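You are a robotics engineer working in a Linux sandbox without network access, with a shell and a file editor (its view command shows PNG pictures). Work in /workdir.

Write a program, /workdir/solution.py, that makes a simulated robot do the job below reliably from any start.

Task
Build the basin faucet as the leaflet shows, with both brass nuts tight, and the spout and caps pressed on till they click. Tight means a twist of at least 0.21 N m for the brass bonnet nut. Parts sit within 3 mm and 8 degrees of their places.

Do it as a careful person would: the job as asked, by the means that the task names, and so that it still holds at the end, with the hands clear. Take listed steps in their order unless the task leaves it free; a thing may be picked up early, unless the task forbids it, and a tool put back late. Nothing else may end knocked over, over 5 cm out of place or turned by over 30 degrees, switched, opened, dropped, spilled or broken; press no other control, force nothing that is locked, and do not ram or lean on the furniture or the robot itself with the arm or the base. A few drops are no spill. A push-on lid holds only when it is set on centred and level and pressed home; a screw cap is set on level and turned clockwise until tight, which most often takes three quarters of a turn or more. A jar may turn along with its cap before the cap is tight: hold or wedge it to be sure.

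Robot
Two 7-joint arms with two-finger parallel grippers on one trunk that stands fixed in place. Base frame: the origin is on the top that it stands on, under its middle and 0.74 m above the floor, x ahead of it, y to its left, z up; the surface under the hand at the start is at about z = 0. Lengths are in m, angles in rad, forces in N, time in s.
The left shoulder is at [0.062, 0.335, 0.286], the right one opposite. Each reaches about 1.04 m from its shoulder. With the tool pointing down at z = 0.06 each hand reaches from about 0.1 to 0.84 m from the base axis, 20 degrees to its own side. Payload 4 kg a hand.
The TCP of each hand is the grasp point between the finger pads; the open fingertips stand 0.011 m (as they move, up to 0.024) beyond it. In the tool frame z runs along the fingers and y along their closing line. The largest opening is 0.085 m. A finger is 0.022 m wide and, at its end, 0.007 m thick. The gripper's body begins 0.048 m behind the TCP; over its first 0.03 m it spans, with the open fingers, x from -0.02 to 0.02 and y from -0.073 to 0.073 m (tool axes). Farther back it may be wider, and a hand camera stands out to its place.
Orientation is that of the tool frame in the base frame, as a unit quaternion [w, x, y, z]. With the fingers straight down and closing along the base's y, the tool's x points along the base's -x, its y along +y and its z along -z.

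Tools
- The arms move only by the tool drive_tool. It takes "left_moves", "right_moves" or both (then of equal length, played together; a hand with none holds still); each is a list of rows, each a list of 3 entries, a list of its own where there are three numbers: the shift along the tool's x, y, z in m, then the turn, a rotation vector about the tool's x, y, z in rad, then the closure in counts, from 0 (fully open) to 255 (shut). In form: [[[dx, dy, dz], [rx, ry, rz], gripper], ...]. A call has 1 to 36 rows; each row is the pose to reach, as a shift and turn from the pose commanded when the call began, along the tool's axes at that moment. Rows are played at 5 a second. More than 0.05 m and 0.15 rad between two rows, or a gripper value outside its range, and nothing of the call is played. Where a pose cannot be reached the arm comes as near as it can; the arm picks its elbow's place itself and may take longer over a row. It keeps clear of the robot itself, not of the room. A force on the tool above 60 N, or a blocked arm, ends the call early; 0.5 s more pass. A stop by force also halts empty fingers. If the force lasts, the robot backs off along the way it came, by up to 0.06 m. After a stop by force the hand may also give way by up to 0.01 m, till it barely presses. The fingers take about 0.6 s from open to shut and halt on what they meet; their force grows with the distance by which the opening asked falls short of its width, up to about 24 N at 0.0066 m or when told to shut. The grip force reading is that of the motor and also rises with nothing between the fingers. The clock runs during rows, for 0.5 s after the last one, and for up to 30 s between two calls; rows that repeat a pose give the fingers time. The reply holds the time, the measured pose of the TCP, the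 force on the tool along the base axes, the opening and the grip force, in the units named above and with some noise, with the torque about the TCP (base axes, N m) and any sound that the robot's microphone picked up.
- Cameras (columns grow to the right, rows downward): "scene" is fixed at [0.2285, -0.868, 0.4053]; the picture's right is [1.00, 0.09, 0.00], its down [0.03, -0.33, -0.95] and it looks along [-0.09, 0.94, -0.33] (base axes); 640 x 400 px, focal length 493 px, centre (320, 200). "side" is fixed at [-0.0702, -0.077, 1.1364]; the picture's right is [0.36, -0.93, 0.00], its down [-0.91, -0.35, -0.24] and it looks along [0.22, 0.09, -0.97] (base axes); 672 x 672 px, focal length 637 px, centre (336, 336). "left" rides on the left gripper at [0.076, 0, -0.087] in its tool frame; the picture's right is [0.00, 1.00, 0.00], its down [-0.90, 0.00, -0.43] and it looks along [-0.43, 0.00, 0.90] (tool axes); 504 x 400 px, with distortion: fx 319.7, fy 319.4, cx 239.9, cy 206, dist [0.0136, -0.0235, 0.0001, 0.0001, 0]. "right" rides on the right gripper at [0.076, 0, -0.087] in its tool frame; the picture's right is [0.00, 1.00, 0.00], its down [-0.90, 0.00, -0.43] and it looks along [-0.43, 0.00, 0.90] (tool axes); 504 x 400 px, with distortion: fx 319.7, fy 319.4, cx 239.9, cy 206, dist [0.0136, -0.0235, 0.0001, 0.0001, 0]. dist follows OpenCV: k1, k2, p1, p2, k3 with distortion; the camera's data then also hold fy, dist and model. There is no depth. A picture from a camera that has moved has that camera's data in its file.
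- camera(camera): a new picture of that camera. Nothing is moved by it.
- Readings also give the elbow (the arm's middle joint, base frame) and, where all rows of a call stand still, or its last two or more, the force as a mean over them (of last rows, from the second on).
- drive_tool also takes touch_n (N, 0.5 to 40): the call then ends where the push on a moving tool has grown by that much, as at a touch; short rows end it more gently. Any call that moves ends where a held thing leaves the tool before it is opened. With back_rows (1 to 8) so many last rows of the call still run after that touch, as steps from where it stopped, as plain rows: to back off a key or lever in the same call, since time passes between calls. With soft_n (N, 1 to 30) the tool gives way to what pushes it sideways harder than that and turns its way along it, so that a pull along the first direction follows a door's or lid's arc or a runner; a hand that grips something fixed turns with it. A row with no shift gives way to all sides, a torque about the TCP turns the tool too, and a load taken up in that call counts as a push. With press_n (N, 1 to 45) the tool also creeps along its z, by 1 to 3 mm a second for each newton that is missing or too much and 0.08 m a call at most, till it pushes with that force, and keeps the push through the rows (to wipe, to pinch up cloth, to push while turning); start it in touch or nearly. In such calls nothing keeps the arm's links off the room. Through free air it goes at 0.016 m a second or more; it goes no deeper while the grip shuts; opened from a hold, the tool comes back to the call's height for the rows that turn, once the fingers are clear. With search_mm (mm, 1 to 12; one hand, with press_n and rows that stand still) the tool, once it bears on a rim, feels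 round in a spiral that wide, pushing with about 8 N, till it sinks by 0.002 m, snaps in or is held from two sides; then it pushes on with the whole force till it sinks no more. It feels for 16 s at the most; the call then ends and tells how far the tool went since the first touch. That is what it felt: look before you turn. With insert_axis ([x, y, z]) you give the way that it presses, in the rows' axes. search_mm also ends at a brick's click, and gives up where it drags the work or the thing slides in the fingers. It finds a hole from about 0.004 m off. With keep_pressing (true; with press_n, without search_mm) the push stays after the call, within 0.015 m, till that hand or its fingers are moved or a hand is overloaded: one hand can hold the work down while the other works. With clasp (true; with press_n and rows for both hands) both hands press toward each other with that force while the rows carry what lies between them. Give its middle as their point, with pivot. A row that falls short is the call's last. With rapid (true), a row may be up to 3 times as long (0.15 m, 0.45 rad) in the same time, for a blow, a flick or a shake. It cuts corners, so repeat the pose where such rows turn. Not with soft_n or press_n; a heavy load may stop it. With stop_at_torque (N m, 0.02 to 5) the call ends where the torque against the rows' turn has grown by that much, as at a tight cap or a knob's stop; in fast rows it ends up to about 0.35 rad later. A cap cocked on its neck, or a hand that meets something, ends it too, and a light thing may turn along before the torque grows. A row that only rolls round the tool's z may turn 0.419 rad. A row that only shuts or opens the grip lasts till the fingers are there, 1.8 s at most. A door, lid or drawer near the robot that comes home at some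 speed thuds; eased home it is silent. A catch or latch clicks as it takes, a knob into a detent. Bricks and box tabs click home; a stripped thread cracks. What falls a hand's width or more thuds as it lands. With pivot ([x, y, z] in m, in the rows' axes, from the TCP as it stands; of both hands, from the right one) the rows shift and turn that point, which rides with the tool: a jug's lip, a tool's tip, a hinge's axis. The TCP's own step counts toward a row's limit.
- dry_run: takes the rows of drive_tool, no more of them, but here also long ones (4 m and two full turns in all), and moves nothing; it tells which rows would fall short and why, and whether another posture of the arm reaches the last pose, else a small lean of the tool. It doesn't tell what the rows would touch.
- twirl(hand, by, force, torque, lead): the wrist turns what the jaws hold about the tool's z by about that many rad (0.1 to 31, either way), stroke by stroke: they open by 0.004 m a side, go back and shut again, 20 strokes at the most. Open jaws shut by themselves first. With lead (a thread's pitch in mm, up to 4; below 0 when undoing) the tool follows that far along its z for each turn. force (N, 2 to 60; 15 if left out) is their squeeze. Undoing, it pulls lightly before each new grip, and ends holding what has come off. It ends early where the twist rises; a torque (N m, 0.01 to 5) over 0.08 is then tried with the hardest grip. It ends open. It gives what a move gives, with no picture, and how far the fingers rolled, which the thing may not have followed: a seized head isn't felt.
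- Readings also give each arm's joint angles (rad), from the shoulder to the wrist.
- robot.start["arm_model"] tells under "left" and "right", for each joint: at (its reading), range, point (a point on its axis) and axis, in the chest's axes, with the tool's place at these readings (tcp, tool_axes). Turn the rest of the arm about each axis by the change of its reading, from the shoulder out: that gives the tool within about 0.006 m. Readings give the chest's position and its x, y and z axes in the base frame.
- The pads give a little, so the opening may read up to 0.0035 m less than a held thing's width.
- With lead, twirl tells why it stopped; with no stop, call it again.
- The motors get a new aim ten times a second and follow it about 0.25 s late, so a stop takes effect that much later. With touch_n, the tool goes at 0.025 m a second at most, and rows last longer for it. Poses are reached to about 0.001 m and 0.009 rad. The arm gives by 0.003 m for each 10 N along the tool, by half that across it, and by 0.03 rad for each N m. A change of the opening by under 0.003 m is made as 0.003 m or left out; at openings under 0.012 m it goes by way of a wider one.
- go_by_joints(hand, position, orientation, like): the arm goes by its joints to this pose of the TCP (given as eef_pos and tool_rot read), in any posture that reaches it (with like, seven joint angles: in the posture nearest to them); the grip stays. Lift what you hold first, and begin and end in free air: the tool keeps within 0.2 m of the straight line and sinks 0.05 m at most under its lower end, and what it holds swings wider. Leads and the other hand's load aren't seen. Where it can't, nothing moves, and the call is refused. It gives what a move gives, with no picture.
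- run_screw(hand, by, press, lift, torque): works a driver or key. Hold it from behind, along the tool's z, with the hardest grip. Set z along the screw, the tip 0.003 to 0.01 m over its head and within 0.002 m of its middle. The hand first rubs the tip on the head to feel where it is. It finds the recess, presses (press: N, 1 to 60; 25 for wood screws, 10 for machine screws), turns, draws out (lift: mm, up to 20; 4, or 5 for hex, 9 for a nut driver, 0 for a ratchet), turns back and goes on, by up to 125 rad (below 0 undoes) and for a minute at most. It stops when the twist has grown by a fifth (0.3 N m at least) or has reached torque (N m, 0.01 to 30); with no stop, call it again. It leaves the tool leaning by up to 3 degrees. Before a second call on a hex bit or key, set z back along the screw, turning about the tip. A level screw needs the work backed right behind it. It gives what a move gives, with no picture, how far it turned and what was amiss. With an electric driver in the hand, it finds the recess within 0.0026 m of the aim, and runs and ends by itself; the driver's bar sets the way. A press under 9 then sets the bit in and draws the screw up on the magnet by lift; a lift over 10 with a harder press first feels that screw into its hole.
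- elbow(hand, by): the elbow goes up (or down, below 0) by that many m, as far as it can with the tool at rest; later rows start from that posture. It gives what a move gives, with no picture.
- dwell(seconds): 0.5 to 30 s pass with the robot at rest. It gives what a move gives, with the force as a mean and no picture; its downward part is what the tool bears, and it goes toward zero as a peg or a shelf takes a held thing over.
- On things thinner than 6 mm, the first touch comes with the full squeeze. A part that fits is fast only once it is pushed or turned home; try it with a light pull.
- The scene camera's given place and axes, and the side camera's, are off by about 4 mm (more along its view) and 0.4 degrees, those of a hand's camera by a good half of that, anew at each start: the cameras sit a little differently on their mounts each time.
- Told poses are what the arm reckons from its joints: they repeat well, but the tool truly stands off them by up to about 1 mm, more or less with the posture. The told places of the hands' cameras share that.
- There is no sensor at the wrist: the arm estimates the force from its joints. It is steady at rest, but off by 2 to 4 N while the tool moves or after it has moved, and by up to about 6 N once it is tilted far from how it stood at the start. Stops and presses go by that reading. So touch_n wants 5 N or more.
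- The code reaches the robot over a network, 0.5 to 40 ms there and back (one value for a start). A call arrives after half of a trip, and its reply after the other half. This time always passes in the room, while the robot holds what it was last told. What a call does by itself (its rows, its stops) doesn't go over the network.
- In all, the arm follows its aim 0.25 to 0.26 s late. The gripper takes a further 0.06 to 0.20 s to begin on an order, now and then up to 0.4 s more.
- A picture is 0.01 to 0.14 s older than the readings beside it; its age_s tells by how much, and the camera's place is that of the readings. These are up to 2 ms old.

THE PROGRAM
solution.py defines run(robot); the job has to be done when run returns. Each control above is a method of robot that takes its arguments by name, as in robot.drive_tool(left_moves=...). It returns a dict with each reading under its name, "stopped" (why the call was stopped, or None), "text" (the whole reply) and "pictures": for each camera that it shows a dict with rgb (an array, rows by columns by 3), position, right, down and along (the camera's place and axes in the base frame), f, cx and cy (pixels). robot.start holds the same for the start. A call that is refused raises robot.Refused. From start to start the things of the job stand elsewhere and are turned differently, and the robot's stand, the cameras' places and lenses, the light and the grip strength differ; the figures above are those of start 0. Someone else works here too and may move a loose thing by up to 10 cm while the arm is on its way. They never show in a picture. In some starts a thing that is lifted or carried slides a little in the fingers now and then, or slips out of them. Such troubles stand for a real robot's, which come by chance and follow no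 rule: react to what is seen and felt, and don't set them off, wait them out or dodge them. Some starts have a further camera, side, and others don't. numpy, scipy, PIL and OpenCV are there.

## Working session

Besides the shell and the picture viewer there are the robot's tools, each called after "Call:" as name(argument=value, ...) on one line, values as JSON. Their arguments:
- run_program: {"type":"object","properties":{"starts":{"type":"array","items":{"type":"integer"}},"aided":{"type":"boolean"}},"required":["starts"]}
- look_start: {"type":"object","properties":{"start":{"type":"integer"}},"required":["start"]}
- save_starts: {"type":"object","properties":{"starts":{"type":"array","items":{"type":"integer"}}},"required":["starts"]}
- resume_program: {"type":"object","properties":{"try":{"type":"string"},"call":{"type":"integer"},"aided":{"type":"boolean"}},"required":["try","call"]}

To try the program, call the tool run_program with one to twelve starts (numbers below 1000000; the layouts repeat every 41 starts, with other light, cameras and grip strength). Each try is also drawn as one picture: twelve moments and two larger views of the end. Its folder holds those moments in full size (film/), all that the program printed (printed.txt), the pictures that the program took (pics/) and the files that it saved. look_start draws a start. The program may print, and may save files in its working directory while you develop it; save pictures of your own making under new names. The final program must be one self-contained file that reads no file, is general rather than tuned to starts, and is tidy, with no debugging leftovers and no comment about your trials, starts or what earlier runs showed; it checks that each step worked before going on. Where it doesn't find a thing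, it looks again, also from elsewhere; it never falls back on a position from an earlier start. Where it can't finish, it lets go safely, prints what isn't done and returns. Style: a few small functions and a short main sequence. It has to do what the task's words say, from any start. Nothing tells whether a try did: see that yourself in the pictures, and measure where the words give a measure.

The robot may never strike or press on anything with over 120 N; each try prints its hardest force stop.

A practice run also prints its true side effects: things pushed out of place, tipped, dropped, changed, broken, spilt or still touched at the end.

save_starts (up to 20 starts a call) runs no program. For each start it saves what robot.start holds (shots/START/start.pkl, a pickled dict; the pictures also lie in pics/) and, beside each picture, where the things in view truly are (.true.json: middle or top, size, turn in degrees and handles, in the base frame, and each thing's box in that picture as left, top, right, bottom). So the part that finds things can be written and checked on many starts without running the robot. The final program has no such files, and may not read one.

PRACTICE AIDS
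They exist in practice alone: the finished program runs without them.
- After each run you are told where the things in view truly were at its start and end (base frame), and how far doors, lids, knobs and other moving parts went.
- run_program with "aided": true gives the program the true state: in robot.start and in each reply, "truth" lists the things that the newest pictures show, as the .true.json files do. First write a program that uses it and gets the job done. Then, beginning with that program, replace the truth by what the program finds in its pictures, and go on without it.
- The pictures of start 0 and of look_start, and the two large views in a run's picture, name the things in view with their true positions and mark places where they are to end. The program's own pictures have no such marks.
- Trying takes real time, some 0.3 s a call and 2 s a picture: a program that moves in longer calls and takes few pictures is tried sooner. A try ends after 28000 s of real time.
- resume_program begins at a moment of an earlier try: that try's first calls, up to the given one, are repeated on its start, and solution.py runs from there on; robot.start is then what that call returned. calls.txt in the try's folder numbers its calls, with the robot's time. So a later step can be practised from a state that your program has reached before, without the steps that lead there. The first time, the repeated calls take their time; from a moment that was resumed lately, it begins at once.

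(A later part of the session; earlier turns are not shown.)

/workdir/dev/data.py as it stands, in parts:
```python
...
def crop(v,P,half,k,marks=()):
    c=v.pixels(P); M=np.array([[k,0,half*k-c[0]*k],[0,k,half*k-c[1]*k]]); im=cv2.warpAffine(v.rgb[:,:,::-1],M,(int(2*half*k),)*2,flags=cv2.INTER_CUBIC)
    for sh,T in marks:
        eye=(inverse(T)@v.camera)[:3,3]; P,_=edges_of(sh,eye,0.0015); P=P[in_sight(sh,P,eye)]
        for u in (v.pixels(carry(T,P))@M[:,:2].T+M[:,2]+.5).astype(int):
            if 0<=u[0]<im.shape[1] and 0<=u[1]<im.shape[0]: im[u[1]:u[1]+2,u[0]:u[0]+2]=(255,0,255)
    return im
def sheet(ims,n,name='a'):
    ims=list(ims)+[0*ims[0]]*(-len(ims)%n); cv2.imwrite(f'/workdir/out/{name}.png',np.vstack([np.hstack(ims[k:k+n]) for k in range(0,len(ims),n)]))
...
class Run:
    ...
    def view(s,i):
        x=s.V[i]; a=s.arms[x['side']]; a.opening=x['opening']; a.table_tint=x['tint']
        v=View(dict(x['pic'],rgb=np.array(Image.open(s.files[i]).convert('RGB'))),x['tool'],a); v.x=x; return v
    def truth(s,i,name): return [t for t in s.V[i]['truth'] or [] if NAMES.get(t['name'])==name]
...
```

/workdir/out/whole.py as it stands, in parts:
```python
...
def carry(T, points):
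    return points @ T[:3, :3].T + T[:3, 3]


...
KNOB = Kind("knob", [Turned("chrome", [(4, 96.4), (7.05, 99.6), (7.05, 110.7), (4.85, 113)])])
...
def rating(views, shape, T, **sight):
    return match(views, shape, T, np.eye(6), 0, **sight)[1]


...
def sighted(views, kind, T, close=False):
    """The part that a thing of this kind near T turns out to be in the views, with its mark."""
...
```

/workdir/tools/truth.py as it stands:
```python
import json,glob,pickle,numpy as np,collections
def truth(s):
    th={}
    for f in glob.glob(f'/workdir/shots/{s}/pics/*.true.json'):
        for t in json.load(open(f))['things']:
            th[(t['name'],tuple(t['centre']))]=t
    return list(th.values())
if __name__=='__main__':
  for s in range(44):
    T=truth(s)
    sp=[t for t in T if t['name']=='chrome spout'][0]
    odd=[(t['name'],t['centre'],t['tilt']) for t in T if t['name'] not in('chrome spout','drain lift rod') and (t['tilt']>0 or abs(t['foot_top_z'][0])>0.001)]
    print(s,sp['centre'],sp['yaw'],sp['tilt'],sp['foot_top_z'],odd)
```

```bash
cd /workdir; cat src/h_job.py; cat dev/logwrap.py; cat tools/build.sh; cat dev/exp2.py
```

```text
# ---------------------------------------------------------------- handling parts

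def take(bench, part, goal, choose=choose_way):
    """Looks at a loose part and lifts it; gives the way on which it goes on."""
    for _ in range(4):
        way = choose(bench, part, goal)
        if way is None:
            raise Trouble(f"the {part.kind.name} can't be reached")
        arm, planned = way.arm, part.pose @ way.grip
        travel(bench, arm, planned @ STAND_OFF)
        arm.set_fingers(way.hold.wide_open)
        bench.review(part, look_twice(bench, arm))
        tool = part.pose @ way.grip
        if alike(tool, planned, 8 * MM, 0.2) and Clearance(bench, part).cost(arm, tool, way.hold.wide_open) < np.inf:
            bench.grasped.append(part.kind)
            grasp(arm, part, way.hold, way.grip)
            bench.loose.remove(part)
            arm.reach(shifted(arm.aim, LIFT * Z), step=0.01)
            return way
    raise Trouble(f"the {part.kind.name} doesn't stay put")


def grasp(arm, part, hold, grip):
    """Slides the open fingers over a part, shuts them on it and measures how it sits in them."""
    arm.hold = hold
    arm.reach(part.pose @ grip @ pose(-0.035 * Z))
    arm.reach(part.pose @ grip, step=0.005, touch_n=8)
    arm.set_fingers((hold.width - hold.squeeze) * MM)
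    arm.load, arm.up, arm.clicked = Part(part.kind, inverse(arm.tool) @ part.pose), arm.tool[2, :3] * (1, 0, 1), False
    arm.load.pose[:3, 3] -= hold.pinch(part.kind, arm.load.pose)[:3, 3] * Y  # the pads centre it
    feel_load(arm, 1 * MM)


def let_go(arm):
    """Opens the fingers and backs away along them."""
    arm.load = None
    arm.set_fingers(max(arm.opening, arm.hold.wide_open - 2 * MM))
    arm.move(arm.aim @ pose(-0.03 * Z), step=0.01)
    arm.move(arm.aim @ pose(-0.06 * Z))
    arm.hold = None


def swung(view, T, pinch):
    """The pose of the held spout, whose weight may have swung it from T about the pinched point."""
    swings = [nudged(T, np.array([0, 0, 0, *turn * view.tool[:3, 1]]), pinch) for turn in np.radians(range(-90, 91, 5))]
    return max([T, *swings], key=lambda there: rating([view], SPOUT.shape, there, held=True).sum() + 0.18 * (there is T))


def feel_load(arm, slide=2.5 * MM, view=None):
    """Makes sure that the part is in the fingers, and measures it anew if it has slid or tipped in them."""
    view, kind, T = view or arm.look(), arm.load.kind, arm.tool @ arm.load.pose
    if arm.opening / MM > arm.hold.width + 2.5:
        arm.lose_load()
    if kind is not SEAT:  # rubber is squashed out of shape
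        axis, pinch = arm.hold.pinch(kind, T)[:3, 2:].T
        was_up, arm.up = arm.up, view.tool[2, :3] * (1, 0, 1)
        slack = play((0.1, 0.1, 0), (0.3, 0.5 if kind is ROD else 3, 0), view.tool)
        slack[[0, 2], :3] += slide * np.array([was_up - arm.up, arm.up]) @ view.tool[:3, :3].T  # it slides downward
        slack[5, 3:] = np.radians(4 if kind is SPOUT else 0.5) * axis
        found = swung(view, T, pinch) if kind is SPOUT else T
        found = match([view], kind.shape, found, slack, 4, pinch, held=True)[0]
        found = refine([view], kind.shape, found, slack / 2, about=pinch, held=True)
        before, after = (rating([view], kind.shape, there, held=True) for there in (T, found))
        if (after - before).sum() > 0.07:
            arm.load.pose = inverse(view.tool) @ found
            if not alike(T, found, 1, 0.35):
                raise Trouble(f"the {kind.name} has swung round in the fingers")
    return view


def set_down(bench, arm, goal):
    """Puts the held part on the table."""
    part = Part(arm.load.kind, settled(arm.load.kind, goal), 0.4)
    travel(bench, arm, shifted(goal, 0.025 * Z) @ inverse(arm.load.pose))
    feel_load(arm)
    arm.move(shifted(goal, 0.01 * Z) @ inverse(arm.load.pose), step=0.005, touch_n=8)
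    arm.move(shifted(goal, -0.5 * MM * Z) @ inverse(arm.load.pose), step=0.002, touch_n=5)
    let_go(arm)
    bench.loose.append(part)
    return part


def hand_over(bench, giver, place, way):
    """Passes the held part to the other hand, at a place in the air."""
    travel(bench, giver, place @ inverse(giver.load.pose))
    near = feel_load(giver)
    part = Part(giver.load.kind, giver.tool @ giver.load.pose)
    travel(bench, way.arm, part.pose @ way.grip @ STAND_OFF)
    way.arm.set_fingers(way.hold.wide_open)
    views, screens = [near, way.arm.look()], placed(HAND + fingers(giver.opening), giver.tool)
    slack, pinch = play((1.5,) * 3, (2,) * 3), giver.hold.pinch(part.kind, part.pose)[:3, 3]
    part.pose = match(views, part.kind.shape, part.pose, slack, 3, pinch, screens=screens)[0]
    part.pose = refine(views, part.kind.shape, part.pose, slack / 2, about=pinch, screens=screens)
    grasp(way.arm, part, way.hold, way.grip)
    let_go(giver)
    travel(bench, giver, giver.rest)


def set_aside(bench, part):
    way = take(bench, part, bench.body @ pose(0.1 * Z), way_aside)
    set_down(bench, way.arm, way.goal)


def make_room_at(bench, part):
    """Moves the nearest part aside that crowds this one."""
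    others = [other for other in bench.loose if other is not part and other.kind not in (RACK, STAND, ROD)]
    gaps = [(cdist(hull_of(part.solids), hull_of(other.solids)).min(), other) for other in others]
    for gap, other in cheapest(gaps):
        if gap < 0.06:
            set_aside(bench, other)
    return part


def make_room_for_spout(bench):
    """Moves the parts aside that the spout would stand over."""
    for part in list(bench.loose):
        if part.kind in (HANDLE, *CAPS) and bench.under_spout()[ROOM.cells(hull_of(part.solids))].any():
            set_aside(bench, part)


def fetch(bench, kind, goal):
    """Gets a part into a hand that can take it to the goal; gives that way."""
    parts = bench.loose_parts(kind)
    if not parts:
        raise Trouble(f"no {kind.name} is seen")
    part = next((part for part in parts if choose_way(bench, part, goal)), None) or make_room_at(bench, parts[0])
    for _ in range(5):
        way = take(bench, part, goal)
        if way.final:
            return way
        if way.taker:
            hand_over(bench, way.arm, way.goal, way.taker)
            return way.taker
        part = set_down(bench, way.arm, way.goal)
    raise Trouble(f"the {kind.name} can't be taken to its place")


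def put_away(bench, arm):
    """Puts the held part on a free place, as nearly at rest as it can be."""
    draw_out(arm)
    feel_load(arm)
    clearance, kind, grip = Clearance(bench), arm.load.kind, inverse(arm.load.pose)
    places = free_places(bench, clearance)
    for _, goal in cheapest(landings(clearance, arm, kind, arm.hold, grip, places, kind.tilts[0], 180)):
        set_down(bench, arm, goal)


def free_hands(bench):
    """Leaves both hands empty and clear of the things."""
    for arm in sorted(bench.arms, key=lambda arm: arm.load is not None):
        bench.failed.append(arm.tool)
        for step in (lambda: arm.load and put_away(bench, arm), lambda: arm.hold and let_go(arm)):
            with contextlib.suppress(Trouble, arm.robot.Refused):
                step()


# ---------------------------------------------------------------- building

def as_seen(bench, views, goal, *in_the_way):
    """Where a pose on the body lies by close views of the body, and of a valve that is still open there."""
    screens = [solid for part in (*in_the_way, *bench.fitted) for solid in part.solids]
    body = refine(views, BODY, bench.body, play((1.5, 1.5, 0.7), (0.1, 0.1, 0.3)), (4, 3, 2, 1.5, 1.5), screens=screens)
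    if len(bench.fitted) < 4 and len(views) > 1:
        body = refine(views, [VALVES[len(bench.fitted) % 2]], body, play((0.5, 0.5, 0.5)), screens=screens)
    return body @ inverse(bench.body) @ goal


def line_up(bench, arm, goal):
    """Brings the held part near its goal and looks at both; gives the goal as seen."""
    kind = arm.load.kind
    rise = (kind.entry - kind.release) * MM
    travel(bench, arm, shifted(goal, (rise + 0.045) * Z) @ inverse(arm.load.pose))
    views = look_twice(bench, arm)
    feel_load(arm, view=views[-1])
    seen = as_seen(bench, views, goal, Part(kind, arm.tool @ arm.load.pose))
    arm.reach(shifted(seen, (rise + 7 * MM) * Z) @ inverse(arm.load.pose), step=0.01)
    feel_load(arm)
    return seen


def lower(arm, goal):
    """Lowers the held part as far as it goes without force; tells whether that is down to the goal."""
    kind, way = arm.load.kind, (goal - arm.aim @ arm.load.pose)[2, 3] * Z
    arm.move(shifted(arm.aim, way), step=(1 if kind is SEAT else 3) * MM, touch_n=6)
    return (arm.tool @ arm.load.pose - goal)[2, 3] < kind.short * MM


def slip_in(arm, goal):
    """Lowers the held part from right over the goal, and feels for the way in; tells whether it went down."""
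    kind = arm.load.kind
    pecks = {SEAT: 5, ROD: 20}.get(kind, 1)  # these would tip in the fingers if they were rubbed on the rim
    for peck in range(pecks):
        there = shifted(goal, carry(pose(turn=2.4 * peck * Z), 0.8 * MM * np.sqrt(peck + (peck > 0)) * X))
        arm.move(shifted(there, (kind.entry - kind.release + 1.5) * MM * Z) @ inverse(arm.load.pose), step=0.003)
        arm.centre_load(there)
        if lower(arm, goal):
            return True
    if pecks == 1:
        arm.stay(1, search_mm=3, **arm.pushing(9))
        return lower(arm, goal)


def draw_out(arm):
    """Lifts the held part clear of where it goes in."""
    rise = (arm.load.kind.entry + 9) * MM - (arm.aim @ arm.load.pose)[2, 3]
    arm.move(shifted(arm.aim, max(rise, 0) * Z), step=0.005)


def in_notches(arm, goal):
    """Whether the held cartridge is all the way down; the loosened fingertips feel for its shoulder."""
    load, arm.load, over = arm.load, None, arm.aim
    arm.set_fingers(12.4 * MM)
    shoulder = carry(goal, load.kind.shape[2].corners[-1, 1] * Z)[2]
    arm.move(shifted(over, (shoulder - carry(over, fingertip(arm.opening) * Z)[2]) * Z), step=2 * MM, touch_n=6)
    gap = carry(arm.tool, fingertip(arm.opening) * Z)[2] - shoulder
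    arm.move(over, step=3 * MM)
    arm.set_fingers((arm.hold.width - arm.hold.squeeze) * MM)
    arm.load = load
    return gap < 2.2 * MM


def set_on(bench, arm, goal):
    """Sets the held part on the body; gives the pose in which it went on."""
    kind = arm.load.kind
    for _ in range(4):
        seen = line_up(bench, arm, goal)
        if slip_in(arm, seen) and (kind not in CARTRIDGES or in_notches(arm, seen)):
            return goal
        draw_out(arm)
        if kind in CARTRIDGES:  # its lugs may lie across the notches
            goal = min((goal @ pose(turn=turn * Z) for turn in (-np.pi / 2, np.pi / 2)),
                       key=lambda T: Clearance(bench).cost(arm, T @ inverse(arm.load.pose), arm.opening, 0.1))
    raise Trouble(f"the {kind.name} doesn't go on")


def regrip(bench, part):
    """Takes a part that is on the body, from as straight above as it needs, and sets it straight."""
    clearance, hold = Clearance(bench), part.kind.holds[0]
    ways = itertools.product(bench.arms, slants({NUT: 0, ROD: 8}.get(part.kind, part.kind.slant)))
    for _, arm, grip in cheapest((cost, arm, grip) for arm, slant in ways
                                 for cost, grip in clearance.fitting(arm, part.kind, part.pose, slant)):
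        travel(bench, arm, part.pose @ grip @ STAND_OFF)
        arm.set_fingers(hold.wide_open)
        views = look_twice(bench, arm)
        home = seen = as_seen(bench, views, part.pose, part)
        if part.kind is SPOUT:  # it may have turned
            seen = match(views, SPOUT.shape, home, play((0.3, 0.3, 0.5), (0, 0, 6)), 4)[0]
        grasp(arm, Part(part.kind, seen), hold, grip)
        arm.move(home @ grip, rows=4)
        return arm
    raise Trouble(f"the {part.kind.name} can't be reached on the body")


def screw_tight(arm):
    """Screws the held nut down till the twist has risen well over what is asked."""
    arm.load, start = None, arm.aim
    for _ in range(4):
        arm.call(arm.robot.twirl, start, hand=arm.side, by=30, torque=0.3, force=20, lead=1.5)
        if "torque" in arm.stopped:
            return arm.call(arm.robot.twirl, start, hand=arm.side, by=1, torque=0.4, force=20, lead=1.5)
    raise Trouble("the nut doesn't get tight")


def click_home(arm):
    for force in (10, 15, 20, 25):
        if not arm.clicked:
            arm.stay(6, **arm.pushing(force))
    if not arm.clicked:
        raise Trouble(f"the {arm.load.kind.name} didn't click")


def stand_up(bench, arm):
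    """Pinches the held rod again crosswise, above the spout's top: each pinch takes out its lean one way."""
    arm.load = None
    arm.set_fingers(arm.hold.wide_open)
    arm.reach(shifted(arm.aim, 4.5 * MM * Z))
    if turn_wrist(bench, arm):
        arm.set_fingers((arm.hold.width - arm.hold.squeeze) * MM)


def fasten(bench, arm, part):
    """Brings the held part to its final state, and lets it go."""
    try:
        if part.kind is NUT:
            screw_tight(arm)
        elif part.kind is ROD:
            stand_up(bench, arm)
        else:
            click_home(arm)
        part.pose[2, 3], part.fast = part.kind.home * MM, True
    finally:
        let_go(arm)


def shows(bench, view, part):
    """Whether a view shows a part in its place."""
    if part.kind is SEAT:  # it darkens the inside of its valve, which is else brassy
        mouth, plate = (np.vstack([ring_points(r * MM, z * MM, MM)[0] for r in radii])
                        for radii, z in (((2, 4, 6, 8), 26.5), ((24,), 0)))
        tint = tints(view.rgb) - view.arm.table_tint
        red, blue, light = tint[view.cells(carry(part.pose, mouth))].T
        dark = light < np.median(tint[view.cells(carry(part.pose, plate))][:, 2]) - 0.6
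        return (dark & (red - blue < 0.16)).mean() > 0.32
    screens = placed(BODY, bench.body) + [solid for other in bench.fitted for solid in other.solids]
    marks = match([view], part.kind.shape, part.pose, play((0.7, 0.7, 0.5), (0, 0, 1)), 2, screens=screens)[1]
    return marks[0] * marks[1] > (0.3 if part.kind in (NUT, COLLAR) else 0.15)  # these hide edges like their own


def check(bench, arm, part):
    """Makes sure that a part sits in its place, by a look from where the hand is or else from around."""
    views = itertools.chain([arm.look()], bench.look_from(bench.around(arm, part.pose[:3, 3] + 0.01 * Z)))
    if not any(shows(bench, view, part) for view in views):
        raise Trouble(f"the {part.kind.name} isn't in its place")


def fit(bench, kind, spot):
    """Brings a part to its place on the body."""
    if kind is SPOUT:
        make_room_for_spout(bench)
    way = fetch(bench, kind, bench.body @ pose(np.array([*spot, kind.release]) * MM))
    arm, part = way.arm, Part(kind, way.goal, fast=kind not in (NUT, SPOUT, *CAPS, ROD))
    try:
        part.pose = set_on(bench, arm, way.goal)
    except Slipped:
        if apart(arm.tool, way.goal) > 0.04:  # else it may have fallen into its place
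            raise
    if arm.load and (kind in CAPS or kind is NUT and tilt_of(arm.tool) > 177):
        bench.fitted.append(part)
        return fasten(bench, arm, part)
    unsure = kind in CARTRIDGES and not arm.load  # its lugs may lie across the notches, so it is taken again
    let_go(arm)
    part.pose[2, 3] = (kind.home + 2 * unsure if part.fast else kind.release) * MM
    if kind is not ROD:  # the fingers feel for that
        check(bench, arm, part)
    (bench.loose if unsure else bench.fitted).append(part)


def go_on(bench):
    """Makes the last part fast if it isn't yet, or else fits the next one."""
    if all(part.fast for part in bench.fitted):
        return fit(bench, *STEPS[len(bench.fitted)])
    part = bench.fitted[-1]
    try:
        fasten(bench, regrip(bench, part), part)
    except Slipped:
        if part.kind is ROD:
            bench.fitted.remove(part)
        raise


def steps_left(bench):
    return [kind.name for kind, _ in STEPS[sum(part.fast for part in bench.fitted):]]


def run(robot):
    bench, troubles = Bench(robot), []
    while steps_left(bench) and troubles.count(steps_left(bench)) < 6:
        try:
            bench.survey()
            while steps_left(bench):
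                go_on(bench)
        except (Trouble, robot.Refused) as trouble:
            print("trouble:", trouble)
            troubles.append(steps_left(bench))
            free_hands(bench)
    for arm in bench.arms:
        with contextlib.suppress(Trouble, robot.Refused):
            travel(bench, arm, arm.rest)
    if steps_left(bench):
        print("not done:", ", ".join(steps_left(bench)))


# ================================================================ DEV ONLY: logging
import pickle as _pk, time as _tm, traceback as _tb
np.set_printoptions(precision=2, suppress=True, linewidth=250)
_LOG = open('log.txt', 'w'); _ST = dict(depth=0, clock=0, call=0, truth=None, stack=[], bench=None); _VIEWS = []; _CALLS = []
_NAMES = {'rubber seat': 'seat', 'red valve cartridge': 'red cartridge', 'blue valve cartridge': 'blue cartridge', 'brass bonnet nut': 'nut', 'chrome valve cover': 'cover', 'nylon bushing': 'bushing', 'chrome spout collar': 'collar', 'chrome spout': 'spout', 'cross handle': 'handle', 'red index cap': 'red cap', 'blue index cap': 'blue cap', 'drain lift rod': 'rod'}
def _log(*a):
    _LOG.write('%4d %6.1f ' % (_ST['call'], _ST['clock']) + ' ' * _ST['depth'] + ' '.join(map(str, a)) + '\n'); _LOG.flush()
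def _err(part, T=None):
    T = part.pose if T is None else T
    pts = next(skin_of(placed(part.kind.shape, T), .002)); c = (pts.min(0) + pts.max(0)) / 2
    if part.kind.name != 'spout': c = carry(T, np.array([0, 0, (next(skin_of(part.kind.shape, .002))[:, 2].max()) / 2]))
    else: c = carry(T, np.array([.049, 0, .042]))
    ts = [t for t in _ST['truth'] or [] if _NAMES.get(t['name']) == part.kind.name]
    if not ts: return 'notruth'
    t = min(ts, key=lambda t: np.linalg.norm(t['centre'] - c))
    return 'true-est %s yaw %s/%.0f tilt %s/%.0f' % ((t['centre'] - c) * 1e3, t['yaw'], np.degrees(bearing(T[:3, 0])), t['tilt'], np.degrees(angle_between(T[:3, 2], Z)))
class _Robot:
    def __init__(s, r): s.r = r; s.start = r.start; s.Refused = r.Refused
    def __getattr__(s, name):
        def call(**k):
            _ST['call'] += 1
            try: r = getattr(s.r, name)(**k)
            except s.Refused as e:
                _log('REFUSED', name, str(e)[:300], np.array(k.get('position', 0)) * 1e3); _CALLS.append((name, k, str(e))); _ST['call'] -= 1; raise
            _CALLS.append((name, k, {a: ({c: {x: y for x, y in p.items() if x != 'rgb'} for c, p in b.items()} if a == 'pictures' else b) for a, b in r.items()}))
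            _ST['clock'] = r.get('clock', _ST['clock'])
            if name == 'camera': _ST['truth'] = r.get('truth'); _ST['pic'] = r['pictures'][k['camera']]; return r
            side = k.get('hand') or ('left' if 'left_moves' in k else 'right' if 'right_moves' in k else None)
            if side:
                heard = [l for l in r['text'].split('\n') if 'heard' in l or 'short' in l]
                rows = k.get(side + '_moves'); opt = {a: b for a, b in k.items() if a not in ('hand', 'position', 'orientation', 'like', 'insert_axis', side + '_moves')}
                miss = 'miss %.1f dq %.2f' % (np.linalg.norm(np.subtract(r[side + '_eef_pos'], k['position'])) * 1e3, np.abs(np.subtract(r[side + '_joint angles'], k['like'])).max()) if 'like' in k else ''
                _log('.', name[:5], side[0], len(rows) if rows else '', np.array(rows[-1][0]) * 1e3 if rows else '', opt or '', '->', np.array(r[side + '_eef_pos']) * 1e3, 'F', np.array(r[side + '_force']).round(1), 'o %.1f' % (r[side + '_opening'] * 1e3), miss,
                     *(['STOP:', r['stopped']] if r['stopped'] else []), *heard, *([r.get('fingers rolled'), r.get('strokes'), np.array(r[side + '_torque']) * 100] if name == 'twirl' or 'stop_at_torque' in k else []))
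            return r
        return call
def _wrap(name, before=None, after=None, owner=None):
    f = getattr(owner, name) if owner else globals()[name]
    def g(*a, **k):
        if before: _log(name, before(*a, **k))
        _ST['depth'] += 1; _ST['stack'].append(name); t = _tm.process_time()
        try: r = f(*a, **k)
        except Trouble as e: _log('TROUBLE in', name, e); raise
        finally: _ST['depth'] -= 1; _ST['stack'].pop()
        try:
            if after: _log(name + '=', after(r, *a, **k), 'cpu %.1f' % (_tm.process_time() - t))
        except Exception as e: _log('LOGFAIL', name, repr(e))
        return r
    setattr(owner, name, g) if owner else globals().__setitem__(name, g)
def _p(p): return None if p is None else (p.kind.name, 0, p.pose.copy(), p.mark)
_look = Arm.look
def _look2(arm):
    v = _look(arm); b = _ST['bench']; pic = dict(_ST['pic']); rgb = pic.pop('rgb')
    _VIEWS.append(dict(call=_ST['call'], stack=list(_ST['stack']), pic=pic, tool=v.tool, opening=v.opening, side=arm.side, mount=arm.mount, tint=arm.table_tint, truth=_ST['truth'], load=_p(arm.load), hold=arm.hold and (arm.hold.width, arm.hold.height), step=len(b.fitted)))
    v.index = len(_VIEWS) - 1
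    return v
Arm.look = _look2
_init = Bench.__init__
def _init2(s, robot): _init(s, robot); _ST['bench'] = s; _ST['told'] = {a.side: a.mount for a in s.arms}
Bench.__init__ = _init2
def _note(view, **k): _VIEWS[view.index].update(k); return 'v%d' % view.index
def _way(w): return None if w is None else '%s slant %.0f goal %s' % (w.arm.side, np.degrees(angle_between(w.grip[:3, 2], -Z)), w.goal[:3, 3] * 1e3) + (' THEN ' + _way(w.taker) if w.taker else '' if w.final else ' TABLE tilt %.0f' % tilt_of(w.goal))
def _surveyed(r, b):
    _ST.setdefault('surveys', []).append(dict(body=b.body, loose=[_p(p) for p in b.loose], other=b.other_things.astype(np.float16), mounts={a.side: a.mount for a in b.arms}))
    keep = _ST['truth']; _ST['truth'] = [t for v in _VIEWS[-22:] for t in v['truth'] or []]
    s = 'body %s yaw %.1f ' % (b.body[:3, 3] * 1e3, np.degrees(bearing(b.body[:3, 0]))) + ''.join('\n      %s %s %.2f %s' % (p.kind.name, p.pose[:3, 3] * 1e3, p.mark, _err(p)) for p in b.loose); _ST['truth'] = keep
    return s
_wrap('survey', lambda b: '', _surveyed, Bench)
_wrap('review', None, lambda r, b, p, vs: ' '.join(_note(v, part=_p(p)) for v in vs) + ' %s %s' % (p.pose[:3, 3] * 1e3, _err(p)), Bench)
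_sighted = sighted
def sighted(*a, **k):
    r = _sighted(*a, **k)
    if _ST['stack'][-1:] == ['review']: _log('sighted', r.kind.name, r.pose[:3, 3] * 1e3, 'tilt %.0f mark %.2f' % (tilt_of(r.pose), r.mark))
    return r
_wrap('fit', lambda b, k, s: '=========== %d %s %s' % (len(b.fitted), k.name, s))
_choose = choose_way
def choose_way(b, p, g, *a):
    t = _tm.process_time(); r = _choose(b, p, g, *a)
    if not a: _log('choose_way=', p.kind.name, p.pose[:3, 3] * 1e3, 'tilt %.0f' % tilt_of(p.pose), _way(r), 'cpu %.1f' % (_tm.process_time() - t))
    return r
take.__defaults__ = (choose_way,)
_wrap('shows', None, lambda r, b, v, p: _note(v, part=_p(p)) + ' %s %s' % (r, _err(p)))
_wrap('standing_rod', None, lambda r, *a: '%s %.2f %s' % (r.pose[:3, 3] * 1e3, r.mark, _err(r)))
_wrap('feel_load', None, lambda v, arm, *a: _note(v, felt=_p(arm.load)) + ' %s %s %s' % (arm.load.pose[:3, 3] * 1e3, np.degrees(arm.load.pose[:2, 2]), _err(arm.load, v.tool @ arm.load.pose)))
_wrap('as_seen', None, lambda r, b, vs, g, *a: ' '.join(_note(v, body=r @ inverse(g) @ b.body, goal=r) for v in vs) + ' %s %.2f' % ((r - g)[:3, 3] * 1e3, np.degrees(turn_of(inverse(g) @ r)[2])))
for _n in ('take', 'grasp', 'let_go', 'line_up', 'set_on', 'set_down', 'hand_over', 'click_home', 'regrip', 'screw_tight', 'check', 'stand_up', 'free_hands', 'make_room_for_spout', 'set_aside', 'make_room_at', 'put_away', 'slip_in'):
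    if _n in globals(): _wrap(_n, lambda *a, **k: '')
_run = run
def run(robot):
    try: _run(_Robot(robot))
    except Exception: _log(_tb.format_exc()); print(_tb.format_exc()[-600:])
    finally:
        b = _ST['bench']; _log('END')
        _pk.dump(dict(calls=_CALLS, views=_VIEWS, surveys=_ST.get('surveys'), start={k: v for k, v in robot.start.items() if k != 'pictures'}, told=_ST['told'], fitted=[_p(p) for p in b.fitted]), open('views.pkl', 'wb'))
#!/bin/bash
# build.sh [dev]
cd /workdir; cat src/*.py > solution.py
[ "$1" = dev ] && cat dev/logwrap.py >> solution.py
python -c "import ast;ast.parse(open('solution.py').read())" && wc -l solution.py
_SIG={13: [0.3637, -0.0966, 0.3646, 0.43, 0.333, 0.3672], 14: [0.4553, -0.0642, 0.2673, 0.432, 0.3298, 0.3616], 15: [0.4557, -0.6289, 0.2765, 0.5429, -0.015, 0.3103], 16: [0.4654, -0.5394, 0.3074, 0.4589, -0.019, 0.3748], 17: [0.3761, 0.0115, 0.282, 0.4051, 0.6267, 0.3073], 18: [0.4217, -0.1831, 0.3208, 0.4315, 0.1576, 0.3094], 19: [0.4689, -0.5115, 0.3147, 0.456, -0.06, 0.3639], 20: [0.3733, 0.0449, 0.3006, 0.4085, 0.4757, 0.315], 21: [0.4308, -0.3311, 0.3165, 0.3627, 0.1015, 0.3666], 22: [0.4269, -0.1702, 0.3495, 0.4077, 0.2126, 0.2828], 23: [0.472, -0.2705, 0.3366, 0.4211, 0.1852, 0.3187], 24: [0.4458, -0.3109, 0.3036, 0.4509, 0.0902, 0.2681]}

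def _tip(bench, part, want):
    def choose(bench, part, goal):
        C = Clearance(bench, part); places = free_places(bench, C); opts = []; kind = part.kind
        for cost, arm, hold, grip in cheapest(C.picks(bench.arms, part), 5000):
            for lean in np.radians((-56, -48, -40, 40, 48, 56)):
                T = pose(turn=(np.pi + lean) * Y) @ inverse(grip)
                opts.append((abs(tilt_of(T) - want) / 10 + cost / 2, arm, hold, grip, T))
        for _, arm, hold, grip, T in cheapest(opts, 300):
            T = grounded(kind, T); drop = max(0.003 - carry(T @ grip, finger_points(hold.width * MM))[:, 2].min(), 0)
            T = shifted(T, drop * Z - middle_of(placed(kind.shape, T)) * (1, 1, 0))
            for place, yaw in itertools.product(places[:3], np.radians(ROUND[::2])):
                there = pose(place, yaw * Z)
                if C.cost(arm, there @ T @ grip, hold.wide_open) < 3: return Way(arm, hold, grip, there @ T, False)
    way = take(bench, part, None, choose); _log('TIP', _way(way))
    part = set_down(bench, way.arm, way.goal)
    return part

_survey = Bench.survey
def _survey2(bench):
    _survey(bench)
    if bench.surveys == 1:
        st = bench.arms[0].robot.start; me = np.array([*st['right_eef_pos'], *st['left_eef_pos']]); s = min(_SIG, key=lambda s: np.abs(me - _SIG[s]).sum())
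        for kind, *tilts in {23: [(ROD, 90)], 18: [(COLLAR, 90)], 20: [(NUT, 90, 180)]}.get(s, []):
            _log('EXP', s); part = bench.loose_parts(kind)[0]
            for want in tilts: part = _tip(bench, part, want)
            raise Trouble('EXP tipped')
Bench.survey = _survey2
```

```bash
cd /workdir; cat dev/data.py; cat dev/x6.py; tail -45 runs/026_start140/log.txt | cut -c1-220
```

```text
import sys,pickle,glob,types,time,os
sys.path[:0]=['/workdir/tools']
_src=''.join(open(f).read() for f in sorted(glob.glob('/workdir/src/*.py')))
open('/workdir/out/whole.py','w').write(_src); sys.path.insert(0,'/workdir/out')
from whole import *
import whole
from truth import truth
np.set_printoptions(precision=3,suppress=True,linewidth=220)
KINDS={k.name:k for k,_ in STEPS}
NAMES={'rubber seat':'seat','red valve cartridge':'red cartridge','blue valve cartridge':'blue cartridge','brass bonnet nut':'nut','chrome valve cover':'cover','nylon bushing':'bushing','chrome spout collar':'collar','chrome spout':'spout','cross handle':'handle','red index cap':'red cap','blue index cap':'blue cap','drain lift rod':'rod'}
STARTS=(44,47,48,49,54,55,57,60,65,68,72,76)
def fixed_tool(pic,side,told):
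    M=told.copy(); M[:3,3]=(.0757,0,-.0871)
    return shifted(camera_pose(pic)@inverse(M),-np.array({'left':(-1,-.05,1.7),'right':(-.45,-.35,.05)}[side])*MM)
class Bot:
    def __init__(s,start): s.start=start
def survey_data(s,run='016'):
    D=pickle.load(open(f'/workdir/runs/{run}_start{s}/shots.pkl','rb')); st=dict(D['start']); st['pictures']={}
    for x in D['shots']:
        T=pose(st[x['side']+'_eef_pos'],Rotation.from_quat(np.roll(st[x['side']+'_tool_rot'],-1)).as_rotvec())@x['mount']
        st['pictures'][x['side']]=dict(position=T[:3,3],right=T[:3,0],down=T[:3,1],along=T[:3,2])
    arms={k:Arm(Bot(st),k) for k in('left','right')}; views=[]
    for x in D['shots']:
        a=arms[x['side']]; a.opening=x['opening']; views.append(View(x['pic'],fixed_tool(x['pic'],x['side'],x['mount']),a))
    return arms,views
def true_parts(s):
    return [(NAMES[t['name']],pose([*t['centre'][:2],t['foot_top_z'][0]],(0,0,np.radians(t['yaw']))),t) for t in truth(s%41)]
def crop(v,P,half,k,marks=()):
    c=v.pixels(P); M=np.array([[k,0,half*k-c[0]*k],[0,k,half*k-c[1]*k]]); im=cv2.warpAffine(v.rgb[:,:,::-1],M,(int(2*half*k),)*2,flags=cv2.INTER_CUBIC)
    for sh,T in marks:
        eye=(inverse(T)@v.camera)[:3,3]; P,_=edges_of(sh,eye,0.0015); P=P[in_sight(sh,P,eye)]
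        for u in (v.pixels(carry(T,P))@M[:,:2].T+M[:,2]+.5).astype(int):
            if 0<=u[0]<im.shape[1] and 0<=u[1]<im.shape[0]: im[u[1]:u[1]+2,u[0]:u[0]+2]=(255,0,255)
    return im
def sheet(ims,n,name='a'):
    ims=list(ims)+[0*ims[0]]*(-len(ims)%n); cv2.imwrite(f'/workdir/out/{name}.png',np.vstack([np.hstack(ims[k:k+n]) for k in range(0,len(ims),n)]))
def calibrated(s):
    arms,views=survey_data(s); m,body=pickle.load(open(f'/workdir/out/cal{s}.pkl','rb'))
    for k in arms: arms[k].mount=m[k]
    return arms,[v for v in views if v.opening>0.08],body
from PIL import Image
def unp(p): return None if p is None else Part({**KINDS,'rack':RACK,'stand':STAND}[p[0]],p[2],p[3])
class Run:
    def __init__(s,name):
        s.dir=glob.glob(f'/workdir/runs/{name}')[0]; s.D=pickle.load(open(s.dir+'/views.pkl','rb')); s.V=s.D['views']; st=dict(s.D['start']); st['pictures']={}
        for side,m in s.D['told'].items():
            T=pose(st[side+'_eef_pos'],Rotation.from_quat(np.roll(st[side+'_tool_rot'],-1)).as_rotvec())@m
            st['pictures'][side]=dict(position=T[:3,3],right=T[:3,0],down=T[:3,1],along=T[:3,2])
        s.arms={k:Arm(Bot(st),k) for k in('left','right')}; s.sv=s.D['surveys']
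        for k,a in s.arms.items(): a.told_mount=a.mount
        if int(name[:3])<=21:
            for x in s.V: x['tool']=fixed_tool(x['pic'],x['side'],s.D['told'][x['side']])
        if s.sv:
            s.body=s.sv[0]['body']
            for k,a in s.arms.items(): a.mount=s.sv[0]['mounts'][k]
        s.fitted=[unp(p) for p in s.D['fitted']]
        s.files=sorted(glob.glob(s.dir+'/pics/*.png'),key=lambda f:int(os.path.basename(f).split('_')[0])); s.files=[f for f in s.files if not os.path.basename(f).startswith('000_')]
    def view(s,i):
        x=s.V[i]; a=s.arms[x['side']]; a.opening=x['opening']; a.table_tint=x['tint']
        v=View(dict(x['pic'],rgb=np.array(Image.open(s.files[i]).convert('RGB'))),x['tool'],a); v.x=x; return v
    def truth(s,i,name): return [t for t in s.V[i]['truth'] or [] if NAMES.get(t['name'])==name]
def ba_run(name):
    R=Run(name); M=pickle.load(open('/workdir/out/ba.pkl','rb'))[1]
    for k,a in R.arms.items(): a.mount=M.get((name,k),a.mount)
    return R
def tpose(t): return pose([*t['centre'][:2],t['foot_top_z'][0]],(0,0,np.radians(t['yaw'])))
def bench_of(R,k,nfit,angles=None):
    B=Bench.__new__(Bench); B.arms=list(R.arms.values()); sv=R.sv[k]; B.body=sv['body']; B.loose=[unp(p) for p in sv['loose']]; B.fitted=R.fitted[:nfit]; B.other_things=sv['other'].astype(np.float32); B.surveys=1; B.failed=[]; B.grasped=[]
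    return B
def put(arm,tool): arm.tool=arm.aim=tool; arm.angles=arm.posture(tool)
import collections
def why(B,part):
    C=Clearance(B,part)
    for arm in B.arms:
      for hold in part.kind.holds:
        for lean in sorted(slants(48)):
            c=collections.Counter()
            for g in grips_of(part.kind,hold,part.pose,lean,OVER_TABLE):
                tool=part.pose@g
                if C.under(C.near,carry(tool,finger_points(hold.wide_open)),-MM): c['fingers']+=1; continue
                r='ok'
                for n,t in zip('gsu',(tool,tool@STAND_OFF,shifted(tool,LIFT*Z))):
                    a=arm.posture(t)
                    if a is None: r='ik'+n; break
                    tl,j=arm.chain(a); P=carry(tl,HAND_POINTS); links=(np.linspace(j[3],j[5],9)[:,None]+LINK_RING).reshape(-1,3)
                    if C.under(C.far,P,8*MM): r='hand'+n; break
                    if C.under(C.far,links,8*MM): r='link'+n; break
                    if inside(C.columns,P).any(): r='col'+n; break
                c[r]+=1
            print(arm.side[0],hold.width,lean,dict(c))
def hmap(B,name='a',marks=()):
    h=Clearance(B).near; im=cv2.applyColorMap(np.uint8(np.clip(h/0.3,0,1)**.5*255),cv2.COLORMAP_TURBO)
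    for m in marks: cv2.circle(im,tuple(int(x[0]) for x in ROOM.cells(m[None])[::-1]),14,(255,255,255),1)
    cv2.imwrite(f'/workdir/out/{name}.png',im[::-1,::-1])
def saved_bench(name,upto=None):
    R=Run(name); B=bench_of(R,0,0); D=pickle.load(open(f'/workdir/out/sv_{name}.pkl','rb')); B.loose=[unp(p) for p in D['loose']]; B.other_things=D['other']; B.fitted=[]
    for a in B.arms: put(a,a.rest)
    for kind,spot in STEPS[:upto or 0]:
        B.loose.remove(B.loose_parts(kind)[0]); B.fitted.append(Part(kind,B.body@pose(np.array([*spot,kind.home])*MM)))
    kind,spot=STEPS[upto or 0]
    return R,B,B.loose_parts(kind)[0],B.body@pose(np.array([*spot,kind.release])*MM)
def why_fit(B,part,T,slant,lift=LIFT):
    C=Clearance(B,part); kind=part.kind
    for arm in B.arms:
        c=collections.Counter()
        for g in fitting_grips(kind,slant):
            tool=T@g
            if abs(tool[2,1])>=.14 or tool[2,2]>=0: c['unlevel']+=1; continue
            c[reason(C,arm,tool,kind.holds[0].wide_open,lift)]+=1
        print(arm.side[0],slant,dict(c))
def reason(C,arm,tool,o,lift=LIFT):
    if C.under(C.near,carry(tool,finger_points(o)),-MM): return 'fingers'
    for n,t in zip('gsu',(tool,tool@STAND_OFF,shifted(tool,lift*Z))):
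        a=arm.posture(t)
        if a is None: return 'ik'+n
        tl,j=arm.chain(a); P=carry(tl,HAND_POINTS); links=(np.linspace(j[3],j[5],9)[:,None]+LINK_RING).reshape(-1,3)
        if C.under(C.far,P,8*MM): return 'hand'+n
        if C.under(C.far,links,8*MM): return 'link'+n
        if inside(C.columns,P).any(): return 'col'+n
    return 'ok'
from data import *
for s in range(137,148):
    R=Run(f'026_start{s}'); tube=carry(R.body,np.array([-.04,0,0])); tube=np.round(tube/.005)*.005+R.body[:3,0]*.0008
    out=[]
    for i,x in enumerate(R.V):
        if 'regrip' in x['stack'] and x['truth'] and x['step']==16:
            t=R.truth(i,'rod')
            if t:
                k=(('G' if 'feel_load' in x['stack'] else 'r'),tuple(((t[0]['centre']-tube)*1e3).round().astype(int).tolist()),t[0]['tilt'])
                if not out or out[-1]!=k: out.append(k)
                y=x['tool'][:2,1]; tcp=(x['tool'][:2,3]-tube[:2])*1e3
    if out: print(s,' '.join('%s%s/%s'%k for k in out).replace(', ',','),'closing',y.round(2),'tcp',tcp.round(1))
1083 1956.2    . drive l 14 [-0.  0.  0.]  -> [294.4 210.4 219. ] F [-0.6  1.4  0.8] o 13.6 
1085 1957.2    as_seen= v184 v185 [-0.56  0.4  -0.03] -0.03 cpu 0.2
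1086 1958.8    . drive l 4 [-0.78 -0.3  38.03]  -> [294.3 210.4 181.2] F [0.2 0.6 1.2] o 13.6 
1088 1959.8    feel_load= v186 [  0.06   0.59 121.65] [-0.08 -0.42] true-est [ 0.52 -0.17  0.55] yaw -150.0/29 tilt 0/1 cpu 0.1
1088 1959.8   slip_in 
1089 1960.9    . drive l 2 [0.12 0.3  5.67]  -> [293.7 210.3 175.9] F [-0.2  0.7  1.2] o 13.6 
1090 1963.1    . drive l 8 [ 0.04  0.17 24.  ] {'touch_n': 6} -> [293.9 210.3 151.7] F [-1.   2.   3.1] o 13.6 
1090 1963.1  let_go 
1091 1964.0   . drive l 1 [0. 0. 0.]  -> [293.9 210.4 151.6] F [-0.8  2.1  3.2] o 33.6 
1092 1964.9   . drive l 2 [0. 0. 0.]  -> [293.9 210.4 151.6] F [-0.8  2.1  3.3] o 33.6 
1093 1966.4   . drive l 4 [  0.   0. -30.]  -> [293.5 209.7 182. ] F [-0.9  0.5 -0.2] o 33.6 
1094 1967.7   . drive l 3 [  0.  -0. -60.]  -> [293.8 209.4 242.4] F [0.8 0.4 0.2] o 33.6 
1094 1967.7 regrip 
1095 1970.5  . go_by l    -> [520.6 179.3 543.8] F [-1.5  0.8  1. ] o 33.6 miss 0.5 dq 0.01
1096 1973.0  . go_by l    -> [497.6 261.8 924. ] F [-1.5  1.3  0.6] o 33.6 miss 0.7 dq 0.01
1097 1975.8  . go_by r    -> [551.9  49.6 578.5] F [-0.4 -0.8 -0.5] o 30.1 miss 1.3 dq 0.02
1098 1977.8  . go_by r    -> [294.4 209.4 242. ] F [ 0.4 -0.7 -1.8] o 30.1 miss 0.9 dq 0.03
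1099 1979.5  . drive r 1 [-0. -0.  0.]  -> [294.5 209.4 242. ] F [ 0.5 -0.5 -1.7] o 35.2 
1100 1980.4  . drive r 2 [-0. -0.  0.]  -> [294.5 209.4 242. ] F [ 0.7 -0.6 -1.8] o 35.2 
1101 1983.8  . drive r 14 [-0. -0.  0.]  -> [294.6 209.7 241.5] F [ 2.4  0.3 -1.7] o 35.2 
1104 1988.3  . drive r 14 [-0.  0.  0.]  -> [294.3 210.3 241.9] F [1.5 0.3 0.2] o 35.2 
1106 1989.3  as_seen= v187 v188 [ 0.54 -0.17  0.23] -0.06 cpu 0.4
1106 1989.3  grasp 
1107 1990.7   . drive r 2 [ 0.6   0.28 54.77]  -> [294.8 209.9 186.3] F [ 2.3  0.2 -1.6] o 35.2 
1108 1992.6   . drive r 7 [ 0.  0. 35.] {'touch_n': 8} -> [294.9 209.9 151.6] F [ 2.4 -0.5 -1.8] o 35.2 
1109 1994.3   . drive r 1 [0. 0. 0.]  -> [294.8 209.7 151.3] F [ 2.6 -0.4 -1.5] o 13.6 
1110 1995.2   . drive r 2 [0. 0. 0.]  -> [294.8 209.7 151.3] F [ 2.5 -0.6 -1.5] o 13.6 
1112 1996.2   feel_load= v189 [  1.22  -0.62 120.68] [-0.51  0.36] true-est [-4.28 -1.26 -1.11] yaw -150.0/30 tilt 4/1 cpu 0.2
1113 1997.8  . drive r 4 [0. 0. 0.]  -> [294.8 209.7 151.3] F [ 2.4 -0.6 -1.5] o 13.6 
1113 1997.8 stand_up 
1114 1998.8  . drive r 1 [0. 0. 0.]  -> [294.8 209.7 151.3] F [ 2.6 -0.6 -1.5] o 35.5 
1115 1999.7  . drive r 2 [0. 0. 0.]  -> [294.9 209.7 151.3] F [ 2.6 -0.6 -1.7] o 35.5 
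1116 2000.4  . drive r 1 [-0.  -0.  -4.5]  -> [295.1 209.8 156.2] F [ 1.5 -0.3 -1.7] o 35.5 
1117 2003.8  . drive r 14 [-0.  0.  0.]  -> [295.1 209.  155.1] F [ 1.5 -0.3 -3. ] o 35.5 
1118 2004.5  . drive r 1 [-0.95 -0.19 -0.99]  -> [295.4 211.3 157.3] F [ 1.1 -0.1 -0.7] o 35.5 
1119 2005.7  . drive r 1 [0. 0. 0.]  -> [295.4 211.2 157.1] F [ 1.4 -0.4 -0.6] o 13.6 
1120 2006.6  . drive r 2 [0. 0. 0.]  -> [295.3 211.2 157.1] F [ 1.1 -0.3 -0.4] o 13.6 
1120 2006.6 let_go 
1121 2007.7  . drive r 1 [0. 0. 0.]  -> [295.4 211.2 157.1] F [ 1.1 -0.1 -0.6] o 32.3 
1122 2008.6  . drive r 2 [0. 0. 0.]  -> [295.3 211.2 157.1] F [ 1.2 -0.3 -0.5] o 32.3 
1123 2010.0  . drive r 4 [  0.  -0. -30.]  -> [295.  211.2 187.5] F [ 1.6 -0.2 -3.1] o 32.3 
1124 2010.9  . drive r 2 [  0.   0. -60.]  -> [295.4 211.  247.1] F [ 0.7  0.2 -2.5] o 32.3 
1125 2015.0 . go_by r    -> [556.2  44.8 574.3] F [ 0.  -1.  -0.1] o 32.3 miss 0.6 dq 0.03
1126 2019.0 . go_by r    -> [ 497.7 -263.   924.2] F [ 2.3 -3.1 -0.3] o 32.3 miss 0.6 dq 0.03
1126 2019.0 END
```

```bash
cd /workdir/dev; python x6.py; cat > r1.py <<'E'
from data import *
ims=[]
for s in range(137,148):
    R=Run(f'026_start{s}')
    idx=[i for i,x in enumerate(R.V) if 'regrip' in x['stack'] and 'feel_load' not in x['stack'] and x['step']==16][:2]
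    if len(idx)<2: continue
    vs=[R.view(i) for i in idx]; home=R.V[idx[0]]['goal']
    t=R.truth(idx[-1],'rod')[0]
    tube=carry(R.body,np.array([-.04,0,0])); tube=np.round(tube/.005)*.005+R.body[:3,0]*.0008
    k=sighted(vs,KNOB,home,True)
    print(s,'true mid',((t['centre']-tube)*1e3)[:2].round(1),t['tilt'],'knob',((k.pose-home)[:3,3]*1e3).round(1),'mark %.2f'%k.mark,rating(vs,KNOB.shape,k.pose).round(2))
    ims+=[crop(v,carry(home,.105*Z),40,3,[(KNOB.shape,k.pose)]) for v in vs]
sheet(ims,6)
E
timeout 300 python r1.py
```

```text
137 r(-2,-2,87)/4 G(0,-2,87)/3 closing [ 1. -0.] tcp [-0.6  0.4]
139 r(2,1,87)/3 G(2,0,87)/2 closing [ 0. -1.] tcp [0.1 0.3]
140 r(-3,-1,86)/4 G(-3,-1,86)/4 closing [ 0.26 -0.97] tcp [ 0.6 -0.3]
141 r(-2,-2,87)/4 G(-2,0,87)/3 closing [ 0. -1.] tcp [-0.3 -0.1]
142 r(-2,-3,86)/4 G(0,-3,87)/4 closing [-1.  0.] tcp [-0.2 -0.1]
143 r(-3,0,86)/4 G(-3,1,86)/4 closing [-0.26 -0.97] tcp [ 0.8 -0.3]
144 r(-2,0,87)/3 G(-2,0,87)/3 closing [ 0. -1.] tcp [0.5 0. ]
145 r(-3,0,87)/4 G(-3,0,87)/4 closing [-0. -1.] tcp [ 0.2 -0. ]
146 r(0,0,87)/0 G(0,0,87)/0 closing [-0. -1.] tcp [ 0.1 -0.2]
147 r(2,1,87)/2 G(1,0,87)/1 closing [-0.26 -0.97] tcp [-0.  0.]
137 true mid [-2.  -1.8] 4 knob [-4.7 -4.   0. ] mark 0.20 [0.29 0.93 0.6 ]
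139 true mid [1.8 1. ] 3 knob [ 3.9  3.3 -0.3] mark 0.01 [0.33 0.96 0.14]
140 true mid [-3.2 -1. ] 4 knob [-6.5 -0.5  0.5] mark 0.00 [0.21 0.97 0.08]
141 true mid [-2.2 -2. ] 4 knob [-0.3  8.3 -0.3] mark 0.06 [0.18 0.99 0.35]
142 true mid [-2.2 -3. ] 4 knob [-4.4 -5.6  0.1] mark 0.12 [0.3  0.89 0.47]
143 true mid [-3.2 -0. ] 4 knob [ 2.3 14.3 -0.2] mark 0.11 [0.09 0.98 0.53]
144 true mid [-2.2  0. ] 3 knob [9.7 7.5 0.2] mark 0.06 [0.05 0.99 0.42]
145 true mid [-3.2 -0. ] 4 knob [ 9.2  5.7 -0.1] mark 0.03 [0.07 0.98 0.27]
146 true mid [-0.2 -0. ] 0 knob [ 0.  -0.  -0.3] mark 0.01 [0.35 0.91 0.16]
147 true mid [1.8 1. ] 2 knob [2.1 2.  0.2] mark 0.08 [0.35 0.91 0.37]
```

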